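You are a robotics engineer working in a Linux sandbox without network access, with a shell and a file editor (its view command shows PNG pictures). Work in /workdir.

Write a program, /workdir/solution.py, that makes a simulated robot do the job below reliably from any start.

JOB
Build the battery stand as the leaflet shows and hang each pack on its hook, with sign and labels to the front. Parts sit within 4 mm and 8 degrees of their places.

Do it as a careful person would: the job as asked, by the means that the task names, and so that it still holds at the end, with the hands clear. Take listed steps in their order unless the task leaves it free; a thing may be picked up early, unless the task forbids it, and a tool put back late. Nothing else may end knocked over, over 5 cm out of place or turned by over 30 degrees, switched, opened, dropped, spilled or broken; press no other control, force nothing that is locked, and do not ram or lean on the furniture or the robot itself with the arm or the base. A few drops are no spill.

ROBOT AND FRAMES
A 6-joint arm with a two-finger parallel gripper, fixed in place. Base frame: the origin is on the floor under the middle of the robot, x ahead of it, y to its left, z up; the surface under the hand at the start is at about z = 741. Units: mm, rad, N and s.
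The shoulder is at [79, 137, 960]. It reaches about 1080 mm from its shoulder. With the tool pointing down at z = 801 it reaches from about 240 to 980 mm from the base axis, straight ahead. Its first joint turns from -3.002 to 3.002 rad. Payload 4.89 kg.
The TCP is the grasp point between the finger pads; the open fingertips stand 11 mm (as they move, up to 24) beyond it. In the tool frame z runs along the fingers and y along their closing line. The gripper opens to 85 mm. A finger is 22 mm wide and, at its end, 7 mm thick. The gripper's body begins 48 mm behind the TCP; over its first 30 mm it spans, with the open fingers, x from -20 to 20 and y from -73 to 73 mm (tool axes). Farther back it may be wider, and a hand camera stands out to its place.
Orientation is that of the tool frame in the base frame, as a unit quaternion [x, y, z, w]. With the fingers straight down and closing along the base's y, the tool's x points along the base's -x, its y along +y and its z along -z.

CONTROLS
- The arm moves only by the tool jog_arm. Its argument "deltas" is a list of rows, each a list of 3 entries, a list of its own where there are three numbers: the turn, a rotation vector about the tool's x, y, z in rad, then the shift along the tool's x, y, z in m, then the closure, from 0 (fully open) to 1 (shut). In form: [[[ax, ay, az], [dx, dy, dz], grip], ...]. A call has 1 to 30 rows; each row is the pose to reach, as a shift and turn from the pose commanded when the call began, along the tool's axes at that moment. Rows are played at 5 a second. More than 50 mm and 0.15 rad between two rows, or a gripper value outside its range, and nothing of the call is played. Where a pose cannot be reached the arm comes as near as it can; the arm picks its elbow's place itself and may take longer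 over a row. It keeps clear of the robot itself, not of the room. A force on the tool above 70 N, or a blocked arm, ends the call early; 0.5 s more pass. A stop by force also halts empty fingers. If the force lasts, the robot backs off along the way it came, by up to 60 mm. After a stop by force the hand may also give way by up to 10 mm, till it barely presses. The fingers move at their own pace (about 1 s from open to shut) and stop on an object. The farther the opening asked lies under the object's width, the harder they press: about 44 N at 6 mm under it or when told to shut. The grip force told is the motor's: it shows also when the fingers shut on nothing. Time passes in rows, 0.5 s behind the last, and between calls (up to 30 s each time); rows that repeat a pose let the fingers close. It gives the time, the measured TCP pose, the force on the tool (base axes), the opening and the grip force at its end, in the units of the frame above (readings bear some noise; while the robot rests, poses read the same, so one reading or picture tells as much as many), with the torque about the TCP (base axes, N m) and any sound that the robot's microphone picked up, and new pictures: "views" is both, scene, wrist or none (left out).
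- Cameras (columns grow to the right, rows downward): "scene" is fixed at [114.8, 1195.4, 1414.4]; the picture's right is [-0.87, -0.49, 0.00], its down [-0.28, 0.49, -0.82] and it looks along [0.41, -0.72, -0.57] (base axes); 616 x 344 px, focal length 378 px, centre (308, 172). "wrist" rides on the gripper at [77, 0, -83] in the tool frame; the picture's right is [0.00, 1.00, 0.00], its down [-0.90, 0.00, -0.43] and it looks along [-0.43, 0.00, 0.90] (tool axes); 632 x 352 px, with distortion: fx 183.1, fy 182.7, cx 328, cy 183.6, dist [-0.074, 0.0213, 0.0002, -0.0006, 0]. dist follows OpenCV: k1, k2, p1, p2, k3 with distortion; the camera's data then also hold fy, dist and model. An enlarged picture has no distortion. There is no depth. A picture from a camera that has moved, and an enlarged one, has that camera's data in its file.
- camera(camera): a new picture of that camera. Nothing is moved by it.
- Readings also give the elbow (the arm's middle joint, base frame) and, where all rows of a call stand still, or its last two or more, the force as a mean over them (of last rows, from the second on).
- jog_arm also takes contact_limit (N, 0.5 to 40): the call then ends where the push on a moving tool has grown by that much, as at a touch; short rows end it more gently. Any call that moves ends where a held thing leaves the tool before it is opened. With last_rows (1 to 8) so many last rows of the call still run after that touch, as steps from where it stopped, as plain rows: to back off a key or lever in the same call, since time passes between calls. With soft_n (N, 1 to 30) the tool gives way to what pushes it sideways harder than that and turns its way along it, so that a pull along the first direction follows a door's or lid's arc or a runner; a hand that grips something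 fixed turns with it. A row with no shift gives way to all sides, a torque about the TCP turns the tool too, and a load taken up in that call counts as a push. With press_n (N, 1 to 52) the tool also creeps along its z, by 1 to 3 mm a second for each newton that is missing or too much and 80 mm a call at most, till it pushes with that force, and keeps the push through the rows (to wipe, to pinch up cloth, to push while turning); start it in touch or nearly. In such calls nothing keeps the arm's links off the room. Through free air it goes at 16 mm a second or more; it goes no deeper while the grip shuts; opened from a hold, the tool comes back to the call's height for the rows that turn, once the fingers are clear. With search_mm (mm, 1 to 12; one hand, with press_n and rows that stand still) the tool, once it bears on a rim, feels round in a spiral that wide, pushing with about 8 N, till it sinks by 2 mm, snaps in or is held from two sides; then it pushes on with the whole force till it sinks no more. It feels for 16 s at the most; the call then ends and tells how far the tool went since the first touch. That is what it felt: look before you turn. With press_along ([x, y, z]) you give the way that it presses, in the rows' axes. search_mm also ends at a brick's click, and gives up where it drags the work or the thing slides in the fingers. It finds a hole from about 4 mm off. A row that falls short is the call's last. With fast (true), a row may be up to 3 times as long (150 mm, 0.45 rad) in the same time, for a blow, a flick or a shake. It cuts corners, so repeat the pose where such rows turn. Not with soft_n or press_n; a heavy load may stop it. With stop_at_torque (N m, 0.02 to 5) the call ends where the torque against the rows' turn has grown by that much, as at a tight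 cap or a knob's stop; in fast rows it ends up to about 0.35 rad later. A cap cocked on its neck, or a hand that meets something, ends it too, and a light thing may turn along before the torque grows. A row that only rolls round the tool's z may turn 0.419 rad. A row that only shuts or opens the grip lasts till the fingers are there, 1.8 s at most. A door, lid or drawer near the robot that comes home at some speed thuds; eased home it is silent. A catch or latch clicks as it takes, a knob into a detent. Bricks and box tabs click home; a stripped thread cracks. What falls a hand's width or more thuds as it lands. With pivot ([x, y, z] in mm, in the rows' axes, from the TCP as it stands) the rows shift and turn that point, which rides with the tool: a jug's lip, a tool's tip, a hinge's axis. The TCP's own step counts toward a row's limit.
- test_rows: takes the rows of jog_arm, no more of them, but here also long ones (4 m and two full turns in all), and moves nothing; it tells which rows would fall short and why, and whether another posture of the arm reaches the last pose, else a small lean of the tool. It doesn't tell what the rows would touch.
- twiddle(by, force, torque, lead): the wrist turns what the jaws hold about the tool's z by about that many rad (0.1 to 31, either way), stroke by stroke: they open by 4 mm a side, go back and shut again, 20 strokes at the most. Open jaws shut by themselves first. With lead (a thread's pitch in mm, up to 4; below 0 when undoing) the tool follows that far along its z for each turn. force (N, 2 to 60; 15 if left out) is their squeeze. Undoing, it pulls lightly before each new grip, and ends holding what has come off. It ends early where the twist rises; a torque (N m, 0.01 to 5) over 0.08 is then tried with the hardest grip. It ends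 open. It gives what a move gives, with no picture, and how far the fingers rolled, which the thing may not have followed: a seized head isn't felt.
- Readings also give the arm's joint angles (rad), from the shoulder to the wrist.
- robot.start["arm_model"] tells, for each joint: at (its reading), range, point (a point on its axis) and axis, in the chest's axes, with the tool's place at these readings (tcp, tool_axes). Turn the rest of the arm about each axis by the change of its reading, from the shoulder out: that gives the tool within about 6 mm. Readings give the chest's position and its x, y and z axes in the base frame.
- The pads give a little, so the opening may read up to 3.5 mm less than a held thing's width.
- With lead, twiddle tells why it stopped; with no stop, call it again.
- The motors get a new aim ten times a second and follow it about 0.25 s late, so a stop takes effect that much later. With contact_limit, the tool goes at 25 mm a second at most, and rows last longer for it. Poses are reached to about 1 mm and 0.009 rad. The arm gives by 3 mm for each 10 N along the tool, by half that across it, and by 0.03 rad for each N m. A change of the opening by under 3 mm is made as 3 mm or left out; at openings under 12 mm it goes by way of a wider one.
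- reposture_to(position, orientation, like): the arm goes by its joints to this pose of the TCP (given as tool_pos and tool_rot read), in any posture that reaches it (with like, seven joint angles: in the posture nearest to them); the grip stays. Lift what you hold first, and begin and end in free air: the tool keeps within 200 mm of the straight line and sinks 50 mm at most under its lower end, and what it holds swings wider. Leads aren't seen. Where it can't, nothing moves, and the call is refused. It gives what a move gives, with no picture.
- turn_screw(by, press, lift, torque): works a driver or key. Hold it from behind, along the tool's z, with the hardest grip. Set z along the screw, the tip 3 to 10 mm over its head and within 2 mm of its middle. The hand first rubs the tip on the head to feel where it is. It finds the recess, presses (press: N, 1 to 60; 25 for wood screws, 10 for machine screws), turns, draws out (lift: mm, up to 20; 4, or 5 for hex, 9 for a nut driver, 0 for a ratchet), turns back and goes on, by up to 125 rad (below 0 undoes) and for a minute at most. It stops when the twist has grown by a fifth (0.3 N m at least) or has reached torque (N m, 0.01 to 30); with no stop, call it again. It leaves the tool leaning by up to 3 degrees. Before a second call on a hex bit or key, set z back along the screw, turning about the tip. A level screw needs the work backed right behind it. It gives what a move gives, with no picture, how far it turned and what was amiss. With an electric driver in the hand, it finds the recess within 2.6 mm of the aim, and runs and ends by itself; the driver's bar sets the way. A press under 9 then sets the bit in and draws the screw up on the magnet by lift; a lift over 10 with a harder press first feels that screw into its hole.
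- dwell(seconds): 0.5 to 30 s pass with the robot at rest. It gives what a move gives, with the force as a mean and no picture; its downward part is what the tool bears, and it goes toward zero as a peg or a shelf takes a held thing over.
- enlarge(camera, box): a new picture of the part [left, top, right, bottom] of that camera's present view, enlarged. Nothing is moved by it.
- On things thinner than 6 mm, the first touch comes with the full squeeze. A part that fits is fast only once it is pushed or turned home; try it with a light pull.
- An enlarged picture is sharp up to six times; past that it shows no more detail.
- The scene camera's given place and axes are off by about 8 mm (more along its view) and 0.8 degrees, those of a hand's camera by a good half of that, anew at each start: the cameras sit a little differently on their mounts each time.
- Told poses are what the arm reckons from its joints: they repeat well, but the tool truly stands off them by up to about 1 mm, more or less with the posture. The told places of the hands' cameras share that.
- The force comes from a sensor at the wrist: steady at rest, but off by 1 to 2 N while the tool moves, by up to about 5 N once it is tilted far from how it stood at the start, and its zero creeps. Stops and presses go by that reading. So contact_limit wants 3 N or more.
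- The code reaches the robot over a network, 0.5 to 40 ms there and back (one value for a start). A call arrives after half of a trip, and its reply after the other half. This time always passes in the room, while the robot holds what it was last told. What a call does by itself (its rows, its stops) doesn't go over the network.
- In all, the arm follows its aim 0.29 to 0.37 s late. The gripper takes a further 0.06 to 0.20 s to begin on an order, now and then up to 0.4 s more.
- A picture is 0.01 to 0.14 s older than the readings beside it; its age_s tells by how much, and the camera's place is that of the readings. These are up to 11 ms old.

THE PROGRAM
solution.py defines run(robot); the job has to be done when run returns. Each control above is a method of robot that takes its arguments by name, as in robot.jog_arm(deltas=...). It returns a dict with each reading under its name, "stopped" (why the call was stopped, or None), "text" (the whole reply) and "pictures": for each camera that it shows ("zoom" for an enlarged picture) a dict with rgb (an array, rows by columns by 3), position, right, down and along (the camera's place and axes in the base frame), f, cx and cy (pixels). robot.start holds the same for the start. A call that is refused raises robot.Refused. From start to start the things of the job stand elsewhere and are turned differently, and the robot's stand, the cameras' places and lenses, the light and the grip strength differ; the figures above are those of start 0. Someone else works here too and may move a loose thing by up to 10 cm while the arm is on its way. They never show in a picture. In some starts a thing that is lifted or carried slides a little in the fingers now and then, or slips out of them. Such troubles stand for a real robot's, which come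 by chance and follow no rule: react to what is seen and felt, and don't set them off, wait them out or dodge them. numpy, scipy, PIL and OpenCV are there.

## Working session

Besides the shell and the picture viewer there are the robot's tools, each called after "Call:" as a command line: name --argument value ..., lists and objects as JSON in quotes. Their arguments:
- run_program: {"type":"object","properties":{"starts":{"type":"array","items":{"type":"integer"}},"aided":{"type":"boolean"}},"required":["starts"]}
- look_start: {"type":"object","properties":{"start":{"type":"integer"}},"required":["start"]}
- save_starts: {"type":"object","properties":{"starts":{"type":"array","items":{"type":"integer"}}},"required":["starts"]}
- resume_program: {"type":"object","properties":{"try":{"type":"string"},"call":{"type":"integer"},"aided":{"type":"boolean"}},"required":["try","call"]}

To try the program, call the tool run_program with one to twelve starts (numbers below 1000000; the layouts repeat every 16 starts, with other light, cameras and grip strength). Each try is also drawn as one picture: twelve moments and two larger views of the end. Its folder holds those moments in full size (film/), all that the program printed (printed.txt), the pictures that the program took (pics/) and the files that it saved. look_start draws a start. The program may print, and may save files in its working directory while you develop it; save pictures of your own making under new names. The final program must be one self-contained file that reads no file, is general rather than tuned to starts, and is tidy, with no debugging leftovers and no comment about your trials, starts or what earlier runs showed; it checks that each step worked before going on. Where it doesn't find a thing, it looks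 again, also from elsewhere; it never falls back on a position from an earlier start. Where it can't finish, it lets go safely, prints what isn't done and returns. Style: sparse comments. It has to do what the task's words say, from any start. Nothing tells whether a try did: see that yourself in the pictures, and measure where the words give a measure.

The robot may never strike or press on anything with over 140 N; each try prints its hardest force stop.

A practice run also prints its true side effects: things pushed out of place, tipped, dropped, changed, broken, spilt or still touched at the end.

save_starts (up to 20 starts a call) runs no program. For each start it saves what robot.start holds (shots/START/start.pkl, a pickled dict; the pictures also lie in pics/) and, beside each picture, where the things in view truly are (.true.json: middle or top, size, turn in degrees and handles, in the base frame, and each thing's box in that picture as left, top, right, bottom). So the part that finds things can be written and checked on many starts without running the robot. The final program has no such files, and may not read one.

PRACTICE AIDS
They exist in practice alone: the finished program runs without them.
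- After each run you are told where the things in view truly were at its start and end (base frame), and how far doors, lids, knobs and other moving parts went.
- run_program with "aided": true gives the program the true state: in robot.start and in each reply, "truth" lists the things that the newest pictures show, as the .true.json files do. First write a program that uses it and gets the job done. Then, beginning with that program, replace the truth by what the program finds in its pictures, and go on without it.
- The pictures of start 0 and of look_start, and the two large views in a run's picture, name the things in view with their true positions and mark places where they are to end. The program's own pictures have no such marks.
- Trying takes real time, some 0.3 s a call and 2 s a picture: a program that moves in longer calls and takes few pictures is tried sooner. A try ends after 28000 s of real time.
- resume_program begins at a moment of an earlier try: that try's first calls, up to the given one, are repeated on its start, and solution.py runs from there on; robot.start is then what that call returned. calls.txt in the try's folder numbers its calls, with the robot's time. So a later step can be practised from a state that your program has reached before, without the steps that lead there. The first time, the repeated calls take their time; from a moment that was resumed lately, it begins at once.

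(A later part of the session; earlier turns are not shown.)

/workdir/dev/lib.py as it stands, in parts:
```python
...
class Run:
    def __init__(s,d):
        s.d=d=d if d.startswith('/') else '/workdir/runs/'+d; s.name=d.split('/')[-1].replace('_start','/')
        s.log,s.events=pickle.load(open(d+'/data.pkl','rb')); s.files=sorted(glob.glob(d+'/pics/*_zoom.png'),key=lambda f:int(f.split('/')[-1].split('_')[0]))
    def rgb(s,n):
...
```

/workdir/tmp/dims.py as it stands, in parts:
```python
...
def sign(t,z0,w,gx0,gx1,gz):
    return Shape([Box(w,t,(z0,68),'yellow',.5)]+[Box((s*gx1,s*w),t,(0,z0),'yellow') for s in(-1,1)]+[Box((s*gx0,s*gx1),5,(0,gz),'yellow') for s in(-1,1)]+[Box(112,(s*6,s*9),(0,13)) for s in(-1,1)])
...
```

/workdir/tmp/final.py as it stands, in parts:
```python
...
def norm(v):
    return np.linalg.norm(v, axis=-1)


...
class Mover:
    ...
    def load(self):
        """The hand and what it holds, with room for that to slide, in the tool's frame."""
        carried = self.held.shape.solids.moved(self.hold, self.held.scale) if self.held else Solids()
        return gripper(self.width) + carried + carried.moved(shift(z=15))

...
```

```bash
cd /workdir && cat > dev/judge.py <<'E'
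import numpy as np, json, sys
def scale(n):
    J=json.load(open(f'/workdir/shots/{n%16}/pics/000_scene.true.json')); J=J if isinstance(J,list) else next(v for v in J.values() if isinstance(v,list))
    return [t for t in J if t['name']=='stand foot'][0]['size'][0]/244
for line in sys.stdin:
    v=np.array(line.split(),float); n=int(v[0]); a=np.radians(v[1]); P=v[2:].reshape(-1,3); k=scale(n)
    L=(P[1:]-P[0])@np.array([[np.cos(a),-np.sin(a),0],[np.sin(a),np.cos(a),0],[0,0,1]])+[0,0,25*k]
    G=[(100*np.sign(L[0,0]),30,99.5),(100*np.sign(L[1,0]),30,99.5),(0,30,162.5),(0,30,205)]
    for x in (-58,0,58): G+=[(x,3.5,163),(x,-2.5,118)]
    e=np.linalg.norm(L-np.array(G)*k,axis=1); print(n,'worst %.1f'%e.max(),e.round(1))
E
python dev/judge.py <<'E'
1000 51 216 609 766 136 554 835 253 698 835 195 625 894 197 625 933 181 568 894 185 566 853 215 610 894 218 608 853 249 653 894 253 651 853
1001 -122 470 -357 770 443 -451 840 542 -292 840 492 -370 898 491 -370 938 500 -311 899 497 -309 857 472 -357 899 469 -354 857 443 -403 899 440 -400 857
1002 -41 484 360 773 574 318 844 430 443 844 501 380 904 500 379 944 442 398 904 440 395 862 484 361 904 481 358 862 526 325 904 523 321 862
1003 33 582 237 760 490 208 830 645 311 830 568 259 888 568 258 928 536 208 889 538 204 847 582 238 889 583 235 847 626 268 889 628 264 847
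1004 83 543 322 761 502 227 836 526 425 836 515 326 899 516 325 941 534 265 899 539 265 855 541 323 899 545 322 855 548 380 899 552 380 855
1005 176 617 316 754 709 283 824 521 296 824 614 290 883 615 292 923 670 311 884 670 316 842 615 315 884 616 319 842 561 319 884 561 323 842
1006 26 553 426 766 457 410 836 626 491 836 542 450 895 543 449 934 504 404 895 507 401 853 554 428 895 555 425 853 601 451 895 604 447 853
1007 167 436 507 765 525 457 838 335 502 838 430 481 899 431 482 940 491 493 899 493 497 856 436 506 899 438 510 856 381 519 899 383 522 856
1008 0 438 508 764 344 537 834 533 536 834 439 536 894 439 536 934 384 512 895 384 508 853 439 511 895 439 507 853 493 511 895 492 507 853
1009 -50 496 434 760 580 377 832 456 527 832 517 451 894 516 451 935 461 478 894 458 475 851 497 434 894 493 432 851 533 391 894 530 389 851
1010 132 546 248 756 591 156 830 459 302 830 526 229 892 526 231 933 583 204 892 586 207 848 545 247 892 549 250 848 507 289 892 510 292 848
1011 129 565 221 754 604 128 826 482 277 826 543 204 887 544 204 928 599 176 887 603 179 844 563 220 887 567 223 844 528 263 887 531 265 845
E
python - <<'E'
import glob, numpy as np, cv2
from PIL import Image
ims=[]
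for d in sorted(glob.glob('/workdir/runs/032_*')):
    f=sorted(glob.glob(d+'/pics/*_zoom.png'),key=lambda f:int(f.split('/')[-1].split('_')[0]))
    im=np.array(Image.open(f[-11]).convert('RGB')); k=min(320/im.shape[1],230/im.shape[0]); im=cv2.resize(im,None,fx=k,fy=k,interpolation=cv2.INTER_AREA)
    M=np.zeros((230,320,3),np.uint8); M[:im.shape[0],:im.shape[1]]=im[:230,:320]; cv2.putText(M,d[-4:],(3,14),0,.5,(255,255,0),2); ims.append(M)
Image.fromarray(np.vstack([np.hstack(ims[i:i+4]) for i in (0,4,8)])).save('/workdir/tmp/ends032.png')
E
```

```text
1000 worst 3.1 [0.5 0.9 1.7 3.1 1.9 1.3 1.9 0.7 1.6 2. ]
1001 worst 3.3 [1.3 1.5 2.6 3.3 2.3 0.8 1.9 2.  2.  1.9]
1002 worst 3.9 [1.3 1.5 2.4 3.9 2.7 0.8 2.8 1.5 2.4 1.5]
1003 worst 2.7 [2.2 0.7 1.9 2.7 2.6 1.7 2.6 0.6 1.4 0.8]
1004 worst 2.9 [1.2 0.8 1.9 2.9 1.5 1.5 1.6 1.2 1.4 1.4]
1005 worst 4.1 [1.7 1.6 2.3 4.1 2.4 2.2 2.9 1.5 2.9 2.2]
1006 worst 3.2 [0.5 1.8 1.8 3.2 1.6 1.9 2.6 1.5 1.8 1.4]
1007 worst 3.9 [0.8 1.7 2.6 3.9 2.2 1.4 2.5 1.6 2.8 1.6]
1008 worst 2.8 [0.8 0.8 1.1 1.1 1.3 2.8 1.4 2.2 1.  2. ]
1009 worst 3.1 [1.7 0.9 2.3 3.1 2.1 0.9 2.8 1.2 2.8 0.6]
1010 worst 3.4 [1.6 1.2 2.2 3.4 1.6 0.6 2.  1.3 2.  0.6]
1011 worst 2.0 [0.9 0.7 1.4 2.  1.6 1.1 1.3 0.7 1.1 1.8]
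```

View /workdir/tmp/ends032.png

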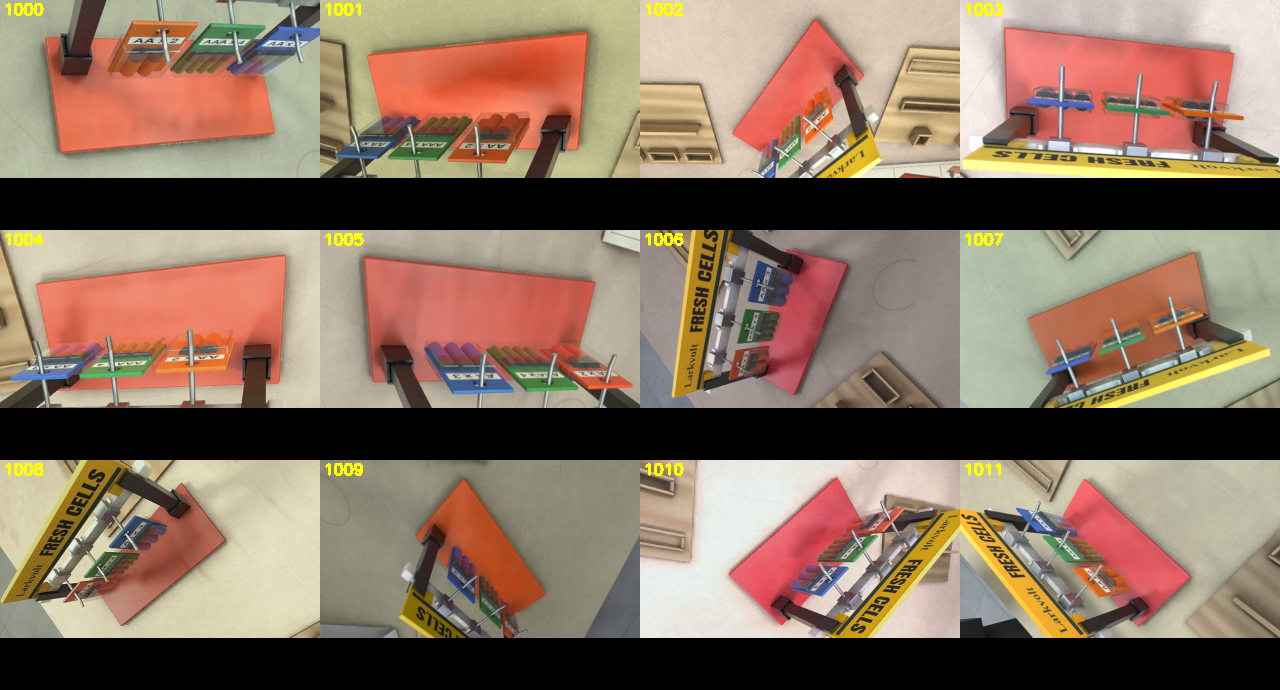

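Call:
run_program --starts '[1012,1013,1014,1015]'

```text
start 1012: the program ran to its end; ended at 857 s after 585 calls; force stops 0; side effects: none; picture: runs/033_start1012/film.png
truly, at the start (base frame, mm): stand foot middle [412.0, 454.0, 766.0], turned -58.0 degrees; forked post middle [262.0, 787.0, 836.0], turned -47.0 degrees; forked post middle [330.0, 714.0, 836.0], turned -47.0 degrees; cross bar middle [207.0, 668.0, 762.0], turned -47.0 degrees; header sign middle [252.0, 710.0, 783.0], turned -47.0 degrees; display hook middle [594.0, 304.0, 776.0], turned -44.0 degrees; battery pack middle [716.0, 319.0, 795.0], turned -44.0 degrees; display hook middle [650.0, 250.0, 776.0], turned -44.0 degrees; battery pack middle [772.0, 265.0, 795.0], turned -44.0 degrees; display hook middle [705.0, 196.0, 776.0], turned -44.0 degrees; battery pack middle [660.0, 373.0, 795.0], turned -44.0 degrees; frame parts board middle [252.0, 710.0, 759.0], turned -47.0 degrees
truly, at the end (base frame, mm): stand foot middle [412.0, 454.0, 766.0], turned -58.0 degrees; forked post middle [490.0, 385.0, 840.0], turned -58.0 degrees; forked post middle [383.0, 554.0, 840.0], turned -58.0 degrees; cross bar middle [436.0, 469.0, 903.0], turned -58.0 degrees; header sign middle [434.0, 468.0, 945.0], turned -58.0 degrees; display hook middle [383.0, 503.0, 903.0], turned -58.0 degrees; battery pack middle [379.0, 501.0, 859.0], turned -58.0 degrees; display hook middle [413.0, 454.0, 903.0], turned -58.0 degrees; battery pack middle [410.0, 452.0, 859.0], turned -58.0 degrees; display hook middle [444.0, 406.0, 903.0], turned -58.0 degrees; battery pack middle [441.0, 403.0, 859.0], turned -58.0 degrees; frame parts board middle [252.0, 710.0,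 759.0], turned -47.0 degrees
Trying again: the hook slipped out of the fingers.
The stand is built and the packs hang on their hooks.

start 1013: the program ran to its end; ended at 851 s after 564 calls; force stops 0; side effects: none; picture: runs/033_start1013/film.png
truly, at the start (base frame, mm): stand foot middle [528.0, 340.0, 756.0], turned 80.0 degrees; forked post middle [581.0, 674.0, 823.0], turned -86.0 degrees; forked post middle [587.0, 580.0, 823.0], turned -86.0 degrees; cross bar middle [469.0, 620.0, 753.0], turned -86.0 degrees; header sign middle [527.0, 624.0, 772.0], turned -86.0 degrees; display hook middle [500.0, 131.0, 766.0], turned -89.0 degrees; battery pack middle [593.0, 60.0, 783.0], turned -89.0 degrees; display hook middle [502.0, 58.0, 766.0], turned -89.0 degrees; battery pack middle [595.0, -14.0, 783.0], turned -89.0 degrees; display hook middle [504.0, -16.0, 766.0], turned -89.0 degrees; battery pack middle [591.0, 134.0, 783.0], turned -89.0 degrees; hook and battery board middle [541.0, 59.0, 752.0], turned -89.0 degrees
truly, at the end (base frame, mm): stand foot middle [528.0, 340.0, 756.0], turned 80.0 degrees; forked post middle [486.0, 252.0, 827.0], turned -100.0 degrees; forked post middle [517.0, 438.0, 827.0], turned -100.0 degrees; cross bar middle [502.0, 345.0, 886.0], turned -100.0 degrees; header sign middle [504.0, 345.0, 926.0], turned 80.0 degrees; display hook middle [518.0, 287.0, 886.0], turned 80.0 degrees; battery pack middle [522.0, 286.0, 844.0], turned 80.0 degrees; display hook middle [527.0, 341.0, 886.0], turned 80.0 degrees; battery pack middle [531.0, 340.0, 844.0], turned 81.0 degrees; display hook middle [536.0, 395.0, 886.0], turned 80.0 degrees; battery pack middle [541.0, 394.0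, 844.0], turned 80.0 degrees
The stand is built and the packs hang on their hooks.

start 1014: the program ran to its end; ended at 840 s after 590 calls; force stops 0; side effects: none; picture: runs/033_start1014/film.png
truly, at the start (base frame, mm): stand foot middle [663.0, 211.0, 766.0], turned 23.0 degrees; forked post middle [792.0, 540.0, 835.0], turned -86.0 degrees; forked post middle [798.0, 443.0, 835.0], turned -86.0 degrees; cross bar middle [677.0, 484.0, 763.0], turned -86.0 degrees; header sign middle [737.0, 488.0, 783.0], turned -86.0 degrees; display hook middle [669.0, 6.0, 776.0], turned -94.0 degrees; battery pack middle [757.0, -76.0, 794.0], turned -94.0 degrees; display hook middle [664.0, -70.0, 776.0], turned -94.0 degrees; battery pack middle [752.0, -152.0, 794.0], turned -94.0 degrees; display hook middle [658.0, -146.0, 776.0], turned -94.0 degrees; battery pack middle [762.0, 0.0, 794.0], turned -94.0 degrees; hook and battery board middle [704.0, -73.0, 762.0], turned -94.0 degrees
truly, at the end (base frame, mm): stand foot middle [663.0, 211.0, 766.0], turned 23.0 degrees; forked post middle [563.0, 199.0, 839.0], turned -157.0 degrees; forked post middle [742.0, 274.0, 839.0], turned -157.0 degrees; cross bar middle [653.0, 236.0, 900.0], turned -157.0 degrees; header sign middle [652.0, 234.0, 941.0], turned 23.0 degrees; display hook middle [611.0, 190.0, 900.0], turned 23.0 degrees; battery pack middle [612.0, 187.0, 857.0], turned 23.0 degrees; display hook middle [664.0, 212.0, 900.0], turned 23.0 degrees; battery pack middle [665.0, 209.0, 857.0], turned 22.0 degrees; display hook middle [715.0, 234.0, 900.0], turned 23.0 degrees; battery pack middle [717.0, 230.0, 857.0], turned 22.0 degrees
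The stand is built and the packs hang on their hooks.

start 1015: the program ran to its end; ended at 878 s after 585 calls; force stops 0; side effects: none; picture: runs/033_start1015/film.png
truly, at the start (base frame, mm): stand foot middle [603.0, 443.0, 754.0], turned 20.0 degrees; forked post middle [669.0, 737.0, 819.0], turned -87.0 degrees; forked post middle [674.0, 645.0, 819.0], turned -87.0 degrees; cross bar middle [559.0, 685.0, 750.0], turned -87.0 degrees; header sign middle [616.0, 688.0, 769.0], turned -87.0 degrees; display hook middle [586.0, 200.0, 764.0], turned -88.0 degrees; battery pack middle [678.0, 132.0, 781.0], turned -88.0 degrees; display hook middle [589.0, 128.0, 764.0], turned -88.0 degrees; battery pack middle [681.0, 59.0, 781.0], turned -88.0 degrees; display hook middle [592.0, 56.0, 764.0], turned -88.0 degrees; battery pack middle [675.0, 204.0, 781.0], turned -88.0 degrees
truly, at the end (base frame, mm): stand foot middle [603.0, 443.0, 754.0], turned 20.0 degrees; forked post middle [506.0, 437.0, 823.0], turned -160.0 degrees; forked post middle [681.0, 499.0, 823.0], turned -160.0 degrees; cross bar middle [593.0, 467.0, 881.0], turned -160.0 degrees; header sign middle [595.0, 466.0, 921.0], turned 20.0 degrees; display hook middle [551.0, 425.0, 882.0], turned 20.0 degrees; battery pack middle [552.0, 422.0, 840.0], turned 20.0 degrees; display hook middle [602.0, 444.0, 882.0], turned 20.0 degrees; battery pack middle [603.0, 440.0, 840.0], turned 19.0 degrees; display hook middle [652.0, 462.0, 882.0], turned 20.0 degrees; battery pack middle [653.0, 459.0, 840.0], turned 19.0 degrees; hook and battery board middle [625.0, 129.0, 750.0], turned -87.0 degrees
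The stand is built and the packs hang on their hooks.
```

```bash
cd /workdir && ls && wc -l src/*.py && cat dev/judge.py && cat src/i_builder.py
```

```text
dev
keep
old
pics
runs
shots
solution.py
src
start0
tmp
  106 src/a_geom.py
  158 src/b_parts.py
   95 src/c_kit.py
  226 src/d_vision.py
  139 src/e_finder.py
  236 src/f_arm.py
  233 src/g_observer.py
  139 src/g_survey.py
  321 src/h_handler.py
  219 src/i_builder.py
 1872 total
import numpy as np, json, sys
def scale(n):
    J=json.load(open(f'/workdir/shots/{n%16}/pics/000_scene.true.json')); J=J if isinstance(J,list) else next(v for v in J.values() if isinstance(v,list))
    return [t for t in J if t['name']=='stand foot'][0]['size'][0]/244
for line in sys.stdin:
    v=np.array(line.split(),float); n=int(v[0]); a=np.radians(v[1]); P=v[2:].reshape(-1,3); k=scale(n)
    L=(P[1:]-P[0])@np.array([[np.cos(a),-np.sin(a),0],[np.sin(a),np.cos(a),0],[0,0,1]])+[0,0,25*k]
    G=[(100*np.sign(L[0,0]),30,99.5),(100*np.sign(L[1,0]),30,99.5),(0,30,162.5),(0,30,205)]
    for x in (-58,0,58): G+=[(x,3.5,163),(x,-2.5,118)]
    e=np.linalg.norm(L-np.array(G)*k,axis=1); print(n,'worst %.1f'%e.max(),e.round(1))


# ---------------------------------------------------------------- building

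class Step:
    """A part, the parts that carry it, and its place on them as a function of their present poses.

    depth: how far it is lowered into them; a pack, which is threaded on, has none."""

    def __init__(self, part, supports, place, depth=0):
        self.part, self.supports, self.place, self.depth = part, supports, place, depth * part.scale
        self.pinches = part.shape.pinches if depth else part.shape.pinches[:2]
        self.checked, self.tries, self.balks = False, 0, 0

    def sits(self, mm, degrees):
        part, goal = self.part, self.place()
        turns = [norm(turn_of(inv(T) @ part.T)) for T in ([goal, goal @ FLIP] if part.shape.twin else [goal])]
        return not part.lost and norm(part.centre - part.placed(goal).centre) < mm and min(turns) < degrees * DEG


def leaflet(foot, parts):
    """The steps in the leaflet's order: posts, cross bar, hooks, packs, sign."""
    posts, (bar,), hooks, (sign,) = ([p for p in parts if p.shape is shape] for shape in (POST, BAR, HOOK, SIGN))
    packs = [next(p for p in parts if p.shape is shape) for shape in PACKS.values()]

    def facing(at, line):
        return upright(at, heading(line * np.sign(line @ foot.T[:3, 0])))

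    def in_forks(z):
        a, b = (post.world((0, 0, 170)) for post in posts)
        return facing((a + b) / 2, b - a) @ shift(z=(z - 170) * foot.scale)

    def on_bar(x):
        return facing(bar.world((0, 0, 22)), bar.T[:3, 0]) @ pose(np.array([x, 0, -20]) * foot.scale)

    def on_peg(hook, spot=PEG[-1] - 3 * Z):
        return facing(hook.world(spot), hook.T[:3, 0]) @ pose(-HOLE * foot.scale)

    sockets = sorted((-100, 100), key=lambda x: -norm(foot.world((x, 30, 0)) - sign.centre))
    place = functools.partial
    return ([Step(post, [foot], place(foot.at, x, 30, 12), 38) for post, x in zip(posts, sockets)]
            + [Step(bar, posts, place(in_forks, 137), 38)]
            + [Step(hook, [bar], place(on_bar, x), 20) for hook, x in zip(hooks, HOOK_PLACES.values())]
            + [Step(pack, [hook], place(on_peg, hook)) for pack, hook in zip(packs, hooks)]
            + [Step(sign, posts, place(in_forks, 159), 16)])


class Builder(Rescuer):
    """Works through the leaflet, checking each step and doing it again where need be."""
    TRIES = 14
    OFFSETS = [(0, 0), (0, 1), (0, -1), (1, 0), (-1, 0), (1, 1.5), (-1, -1.5), (-1, 1.5), (1, -1.5)]

    def __init__(self, robot):
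        super().__init__(robot)
        self.foot, self.steps = None, []

    def pending(self):
        return [step for step in self.steps if not (step.checked and step.sits(12, 20))]

    def step_of(self, part):
        return next(step for step in self.steps if step.part is part)

    def leads(self, part):
        """A part that was lost near its place, or near where it was taken, may have fallen in there."""
        for T in (self.step_of(part).place(), part.source):
            if T is not None and norm((part.placed(T).centre - part.centre)[:2]) < 40:
                yield part.placed(T)
        yield from super().leads(part)

    def pull_out(self, step):
        """Lifts the held part, or draws it off the peg that it hangs on."""
        if step.depth or step.supports[0].solids.distances(step.part.world([HOLE])).min() > 6:
            return self.lift()
        for spot in PEG[2::-1]:
            self.move(step.place(spot) @ inv(self.hold), 3, contact_limit=6)

    def approach(self, step):
        """Brings the held part near its place, and makes sure of how both stand."""
        stops = [shift(z=step.depth + 30)] if step.depth else [shift(0, -55, 120), shift(0, -55, 7)]
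        for stop in stops:
            self.go(step.place() @ stop @ inv(self.hold))
            eye = (self.tool @ CAMERA)[:3, 3]
            if not self.confirm(min(step.supports, key=lambda part: norm(part.centre - eye))):
                self.relocate(*step.supports)
                if self.pending()[0] is not step:
                    raise Trouble("the stand has come apart")
                self.go(step.place() @ stop @ inv(self.hold))
        self.regauge()

    def insert(self, step, x, y):
        """Lowers the held part into its supports; returns whether it went home."""
        goal = step.place() @ shift(1.2 * x, 1.2 * y)
        T = shift(z=step.depth + 3) @ goal @ inv(self.hold)
        self.move(shift(z=12) @ T, 10)
        if not self.move(T, 3, contact_limit=5):
            self.settle(T, self.hold[:3, 3])
            left = self.lower(goal[2, 3])
            if left < 3:
                return True
            if left < step.depth - 6:
                self.regauge()
                if step.sits(step.depth if step.balks else 5, 4):
                    return True
        self.move(shift(z=T[2, 3] + 25 - self.aim[2, 3]) @ self.aim, 5)
        return False

    def hang(self, step, x, z):
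        """Threads the held pack onto its peg; returns whether the peg then bears it."""
        poses = [step.place(spot) @ shift(3 * x, 0, 3 * z) @ inv(self.hold) for spot in PEG]
        hole, along = apply(self.hold, HOLE * self.held.scale), step.place()[:3, 1]
        way_back = [self.aim]
        self.move(poses[0], 5)
        free = self.weigh()
        for T in poses:
            if self.move(T, 3, contact_limit=4) or abs((self.weigh() - free) @ along) > 2:
                break
            self.settle(T, hole)
            way_back.insert(0, T)
        else:
            for _ in range(8):
                self.play([shift(z=-1) @ self.aim])
                if (self.weigh() - free)[2] > 1.2:
                    return True
        for T in way_back:
            self.move(T, 3)
        return False

    def check(self, step):
        part = step.part
        self.locate(*step.supports, part)
        if part.strayed:
            part.T = self.right_way_round(part, part.T, part.shots, 0.03)
        step.checked = step.sits(4, 8)
        if step.checked:
            part.base = step.supports[0] if len(step.supports) == 1 else self.foot

    def put_aside(self):
        step = self.step_of(self.held)
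        self.failed_grips.append(step.place() @ inv(self.hold))
        self.put_down(self.stages(step))

    def perform(self, step):
        part = step.part
        step.balks += self.held is part
        if self.held and (self.held is not part or step.balks % 2 == 0):
            self.put_aside()
        self.locate(*step.supports)
        if self.pending()[0] is not step:
            raise Trouble("the stand has come apart")
        if not self.held:
            self.locate(part)
            if step.sits(4, 8):
                return self.check(step)
            grip = self.plan(part, part.T, step.place(), step.pinches)
            if not grip or self.failures_near(grip.T @ grip.tool) > 1:
                return self.restage(step)
            self.take(part, grip)
            self.pull_out(step)
        self.approach(step)
        for offset in self.OFFSETS[:5 + 4 * step.balks]:
            if self.clearance(step.place() @ inv(self.hold), self.things(), gripper(self.width), 0.1) < -1:
                self.put_aside()
                raise Trouble(f"the {part.name} has turned in the fingers")
            if (self.insert if step.depth else self.hang)(step, *offset):
                part.T, part.base, self.held = step.place(), self.foot, None
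                self.release()
                return self.check(step)
            self.regauge()
        raise Trouble(f"the {part.name} won't go into its place")

    def inspect(self):
        """Looks at every part of the finished stand."""
        self.locate(self.foot, *(step.part for step in self.steps))
        for step in self.steps:
            if not step.sits(4, 8):
                self.check(step)

    def build(self):
        for attempt in range(3):
            try:
                self.foot = self.survey()
                break
            except Trouble as trouble:
                if attempt == 2:
                    raise
                print(f"Looking again: {trouble}.")
        self.steps = leaflet(self.foot, self.parts)
        while self.pending():
            step = self.pending()[0]
            step.tries += 1
            if step.tries > self.TRIES:
                raise Trouble(f"the {step.part.name} could not be fitted")
            try:
                self.perform(step)
                if not self.pending():
                    self.inspect()
            except Trouble as trouble:
                print(f"Trying again: {trouble}.")
                if self.closure and not self.held:
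                    self.release()

    def stand_clear(self):
        try:
            if self.held:
                self.put_down(self.rests(self.held))
            self.lookout(self.chain.bearing(self.tool[:3, 3]))
        except (Trouble, self.robot.Refused):
            self.release()


def run(robot):
    builder = Builder(robot)
    try:
        builder.build()
        print("The stand is built and the packs hang on their hooks.")
    except (Trouble, robot.Refused) as trouble:
        undone = ", ".join(step.part.name for step in builder.pending()) or "everything"
        print(f"Stopped: {trouble}. Not done: {undone}.")
    builder.stand_clear()
```

```bash
cd /workdir && cat src/b_parts.py src/c_kit.py
```

```text
class Box:
    """A rounded box; unpainted ones only stand in the way and are not looked for."""

    def __init__(self, x, y, z, paint=None, radius=0.0, frame=np.eye(4)):
        low, high = np.array([sorted(v) if np.ndim(v) else (-v, v) for v in (x, y, z)], float).T
        self.frame = frame @ pose((low + high) / 2)
        self.half = (high - low) / 2
        self.paint, self.radius = paint, radius

    def moved(self, T):
        return Box(*self.half, self.paint, self.radius, T @ self.frame)


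class Solids:
    """Boxes in one frame, for tests on many points, rays or other boxes at once."""

    def __init__(self, frames=(), halves=()):
        self.frames = np.reshape(frames, (-1, 4, 4))
        self.halves = np.reshape(halves, (-1, 3))
        self.centres, self.axes = self.frames[:, :3, 3], self.frames[:, :3, :3]

    @classmethod
    def of(cls, boxes):
        return cls([box.frame for box in boxes], [box.half for box in boxes])

    def __add__(self, other):
        return Solids(np.concatenate([self.frames, other.frames]), np.vstack([self.halves, other.halves]))

    def moved(self, T, scale=1.0):
        frames = self.frames.copy()
        frames[:, :3, 3] *= scale
        return Solids(T @ frames, self.halves * scale)

    def corners(self):
        return np.vstack([apply(frame, CUBE * half) for frame, half in zip(self.frames, self.halves)])

    def local(self, points):
        return (points[None] - self.centres[:, None]) @ self.axes

    def distances(self, points):
        return norm(np.maximum(np.abs(self.local(points)) - self.halves[:, None], 0))

    def contain(self, points):
        return (self.distances(points) == 0).any(axis=0)

    def hide(self, points, eye):
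        start = self.local(eye[None])
        way = self.local(points) - start + 1e-9
        a, b = (-self.halves[:, None] - start) / way, (self.halves[:, None] - start) / way
        enter, leave = np.minimum(a, b).max(axis=2), np.maximum(a, b).min(axis=2)
        return ((0 < enter) & (enter < leave) & (enter < 1)).any(axis=0)

    def gap(self, other, limit=30.0):
        """The least room between these boxes and the others, up to limit; negative on overlap."""
        j, i = np.nonzero(other.distances(self.centres) - norm(self.halves) < limit)
        A, B = self.axes[i].transpose(0, 2, 1), other.axes[j].transpose(0, 2, 1)
        crossed = np.cross(A[:, :, None], B[:, None]).reshape(-1, 9, 3)
        lines = np.concatenate([A, B, unit(crossed + 1e-6 * A[:, :1])], axis=1)
        room = (np.abs(lines @ (self.centres[i] - other.centres[j])[..., None])
                - np.abs(lines @ self.axes[i]) @ self.halves[i, :, None]
                - np.abs(lines @ other.axes[j]) @ other.halves[j, :, None])
        return room.max(axis=1).min(initial=limit)


class Shape:
    """Boxes, with points inside them and along their edges to look for in pictures.

    least: the share of its edges that has to show for it to count as seen.
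    pinches: (closing axis, width, spot) for each way to grip it, the usual one first.
    marks: (patch, busy) for patches on its front and back that show print or a hole, or are plain.
    twin: it is the same when turned front to back. level: it stands flat on the table."""

    def __init__(self, boxes, least=0.0, outlines=(), pinches=(), marks=(), twin=False, level=False):
        self.boxes, self.least, self.pinches, self.marks = boxes, least, pinches, marks
        self.twin, self.level = twin, level
        self.solids = Solids.of(boxes)
        self.painted = [box for box in boxes if box.paint]
        rows = [row for box in self.painted for row in self.edges(box)]
        for start, end, out, paint in outlines:
            start, end, out = (np.array(v, float) for v in (start, end, out))
            rows += [(p, unit(end - start), out, 0 * out, 0 * out, 0, paint) for p in self.spread(start, end)]
        if rows:
            (self.points, self.tangents, self.a, self.b, self.air,
             self.radii, self.paints) = map(np.array, zip(*rows))
        if self.painted:
            self.corners = np.vstack([apply(box.frame, CUBE * box.half) for box in self.painted])
            self.centre = (self.corners.min(axis=0) + self.corners.max(axis=0)) / 2
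            self.size = np.ptp(self.corners, axis=0)
            self.levers = norm(np.cross(np.eye(3)[:, None], self.points - self.centre)).mean(axis=1)

    def edges(self, box):
        """Rows of point, tangent, the two faces' normals, the way into the open, radius and paint."""
        for i, sa, sb in itertools.product(range(3), SIDES, SIDES):
            j, k = (i + 1) % 3, (i + 2) % 3
            axes, reach = box.frame[:3, :3].T, box.half[i] - box.radius
            if reach < 0.5:
                continue
            a, b = sa * axes[j], sb * axes[k]
            middle = box.frame[:3, 3] + a * box.half[j] + b * box.half[k]
            points = self.spread(middle - reach * axes[i], middle + reach * axes[i])
            sides = np.array([a + b, a - b, b - a])
            vacant = np.array([~self.solids.contain(points + 0.1 * side) for side in sides]).T
            for point, free in zip(points, vacant):
                if free.sum() % 2:
                    radius = box.radius * free[0]
                    yield point - radius * (a + b), axes[i], a, b, sides[free][0], radius, box.paint

    def faces(self):
        """Spots on the painted faces, and their normals."""
        spots, normals = [], []
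        for box, axis, side in itertools.product(self.painted, range(3), SIDES):
            local = RNG.uniform(-0.7, 0.7, (int(2 + 2 * np.sqrt(box.half.prod() / box.half[axis])), 3))
            local[:, axis] = side
            spots += list(apply(box.frame, local * box.half))
            normals += [side * box.frame[:3, axis]] * len(local)
        return np.array(spots), np.array(normals)

    @staticmethod
    def spread(start, end):
        count = int(np.ceil(2.2 * np.sqrt(norm(end - start))))
        return start + np.outer((np.arange(count) + 1) / (count + 1), end - start)


class Part:
    """A shape at a pose (x along its front, y to its back, z up), and the part it stands in."""

    def __init__(self, name, shape, T=np.eye(4), scale=1.0, base=None):
        self.name, self.shape, self.T, self.scale, self.base = name, shape, T, scale, base
        self.lost = self.strayed = False
        self.shots, self.source = [], None

    @property
    def centre(self):
        return self.world(self.shape.centre)

    @property
    def corners(self):
        return self.world(self.shape.corners)

    @property
    def solids(self):
        return self.shape.solids.moved(self.T, self.scale)

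    @property
    def root(self):
        return self.base.root if self.base else self

    def at(self, x=0, y=0, z=0):
        return self.T @ pose(np.array([x, y, z]) * self.scale)

    def world(self, points):
        return apply(self.T, np.array(points) * self.scale)

    def placed(self, T):
        return Part(self.name, self.shape, T, self.scale)


# ---------------------------------------------------------------- the kit, at scale 1

HOOK_PLACES = {"orange": -58, "green": 0, "blue": 58}
HOLE = np.array([0, 0, 82])
PEG = [(0, -72, 12.2), (0, -64, 11.7), (0, -48.5, 8), (0, -32.5, 8)]


def pocket(x, y, inner, top):
    a, b = inner
    return ([Box(a + 3, (s * b, s * (b + 3)), (8, top), "wood", frame=shift(x, y)) for s in SIDES]
            + [Box((s * a, s * (a + 3)), b, (8, top), "wood", frame=shift(x, y)) for s in SIDES])


FOOT = Shape([Box(122, 58, (0, 12), "red", 1.3)]
             + [Box(12.3, 12.3, (12, 50), "black", frame=shift(100 * s, 30)) for s in SIDES],
             least=0.48, level=True)
POST = Shape([Box(8, 8, (0, 137), "black")] + [Box(8, (3.4 * s, 8 * s), (137, 175), "black") for s in SIDES],
             least=0.35, twin=True,
             pinches=[(axis, 16, (0, 0, z)) for z in (140, 120, 95, 167, 30, 8) for axis in (1, 0)])
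BAR = Shape([Box(109.2, 3, (0, 22), "white", 0.5)]
            + [Box((109.2 * s, 121 * s), 5.7, (0, 22), "white", 1.0) for s in SIDES]
            + [Box(1.6, 3, (22, 27), "white", frame=shift(x + 12.5 * s))
               for x in HOOK_PLACES.values() for s in SIDES],
            least=0.3, twin=True,
            pinches=[(1, 6, (x, 0, 18.5)) for x in (0, -29, 29)]
            + [(2, 22, (x, 0, 11)) for x in (-29, 29, -110, 110)])
HOOK = Shape([Box(8, 6.5, (20, 28), "steel", 0.6),
              Box(2, (-4, -50), (6, 10), "steel", 2),
              Box(2, (2, -11), 2, "steel", 2, shift(0, -48.5, 8) @ turn(-X * 13.5 * DEG))]
             + [Box(8, (3.5 * s, 6.5 * s), (0, 20), "steel") for s in SIDES],
             least=0.3, pinches=[(1, 13, (0, 0, 22.5)), (0, 16, (0, 0, 20)), (2, 28, (0, 0, 14))])
SIGN = Shape([Box(108, 3, (20, 68), "yellow", 0.5)]
             + [Box((91.2 * s, 108 * s), 3, (0, 20), "yellow") for s in SIDES]
             + [Box((80 * s, 91.2 * s), 5, (0, 20), "yellow") for s in SIDES],
             least=0.42, marks=[(Box(85, (3 * s, 3 * s), (34, 54)), s < 0) for s in SIDES],
             pinches=[(1, 6, (x, 0, 42)) for x in (0, -29, 29)] + [(2, 48, (x, 0, 44)) for x in (0, -29, 29)])
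PACKS = {paint: Shape([Box(24, 1.5, (0, 92), paint, 0.4), Box(23, 8, (0, 60))], least=0.42,
                      pinches=[(1, 3, (18 * s, 0, 74)) for s in SIDES] + [(0, 48, (0, 0, z)) for z in (50, 30)],
                      marks=[(Box(x, (1.5 * s, 1.5 * s), z), busy) for s in SIDES for x, z, busy in (
                          (19, (64, 72), s < 0), (7, (76, 89), True),
                          ((9, 21), (77, 88), False), ((-9, -21), (77, 88), False))])
         for paint in HOOK_PLACES}
FRAME_BOARD = Shape([Box(135, 85, (0, 8), "wood", 0.8)] + pocket(0, 0, (108.6, 5.6), 21)
                    + pocket(0, -62, (121.6, 6.4), 14)
                    + pocket(-50, 60, (8.6, 8.6), 36) + pocket(50, 60, (8.6, 8.6), 36), least=0.2, level=True)
HOOK_BOARD = Shape([Box(120, 90, (0, 8), "wood", 0.8), Box(102, (-18, -12), (8, 42), "wood", 0.5)]
                   + [box for x in (-78, 0, 78) for box in pocket(x, 55, (24.6, 8.6), 26)],
                   least=0.2, level=True)

# Where the parts come on their boards.
RACKS = {FRAME_BOARD: [("post", POST, (-50, 60, 8)), ("post", POST, (50, 60, 8)),
                       ("cross bar", BAR, (0, -62, 8)), ("sign", SIGN, (0, 0, 8))],
         HOOK_BOARD: [("hook", HOOK, (x, -15, 22)) for x in (-78, 0, 78)]
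         + [(f"{paint} pack", PACKS[paint], (x, 55, 8)) for paint, x in zip(PACKS, (0, 78, -78))]}

LEAFLET = Shape([Box(209, (0, 2), (0, 297), "white", frame=shift(0, -93, 2.5) @ turn(-X * 28 * DEG)),
                 Box(208, (-15, 96), (0, 130)), Box(208, (48, 90), (0, 250))], least=0.35, level=True)
# Bounds on the wall and its shelf, from the middle of the table, which is midway between the boards.
WALL = Shape([Box(1500, (335, 600), (0, 1200)), Box(1500, (45, 600), (625, 1200))])
TABLE = Shape([Box(2000, 2000, (-200, 0))])
PEDESTAL = Shape([Box((-160, 170), 150, (0, 1000))])
TABLE_HEIGHT = 741

CAMERA = pose((77, 0.5, -83.2), np.array([[0, 1, 0], [-0.9027, 0, -0.4303], [-0.4303, 0, 0.9027]]).T)
OPEN_HAND = Solids.of([Box(20, 78, (-90, 25)), Box((-56, 108), 24, (-130, -70))])
OPEN_FINGERS = Shape([], outlines=[line for s in SIDES for line in (
    ((-11, 42.5 * s, -24), (-11, 42.5 * s, 4), -s * Y, "black"),
    ((-5, 42.7 * s, 11), (5, 42.7 * s, 11), -s * Y, "black"),
    ((11, 48.95 * s, -1), (11, 48.95 * s, 5), s * Y, "black"),
    ((10, 43.5 * s, 8.35), (10, 48.5 * s, 8.35), Z, "black"),
    ((16, 9 * s, -51.75), (16, 15 * s, -51.75), Z, "black"))])


def fingertip(width):
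    """How far the fingertips stand beyond the TCP at this opening."""
    return np.sqrt(57.15 ** 2 - (width / 2 - 5) ** 2) - 32.7


@functools.lru_cache(maxsize=200)
def gripper(width):
    """The bulk of the hand and its camera at this opening, in the tool's frame."""
    y, z = width / 2, fingertip(width)
    boxes = [Box(20, 20, (-52, -62)), Box(31, 43, (-60, -80)), Box(40, 43, (-80, -150)),
             Box((-46, 42), 42, (-150, -300)), Box((-56, -30), 19, (-79, -121)),
             Box(18, 23, (-29, -1), frame=CAMERA), Box((30, 75), 15, (-98, -128))]
    for s in SIDES:
        boxes += [Box(11, (s * y, s * (y + 6.5)), (z - 4, z - 38)),
                  Box(7, (s * y, s * (y + 6.5)), (z, z - 4)),
                  Box(8, (s * (y + 6), s * (y + 13)), (z - 10, z - 40)),
                  Box(20, (s * (y + 1), s * (y + 16)), (z - 37, -62)),
                  Box(15, (s * (y + 10), s * (y + 34)), (z - 45, z - 68)),
                  Box(15, (s * 20, s * max(y + 34, 65)), (z - 68, -90))]
    return Solids.of(boxes)
```

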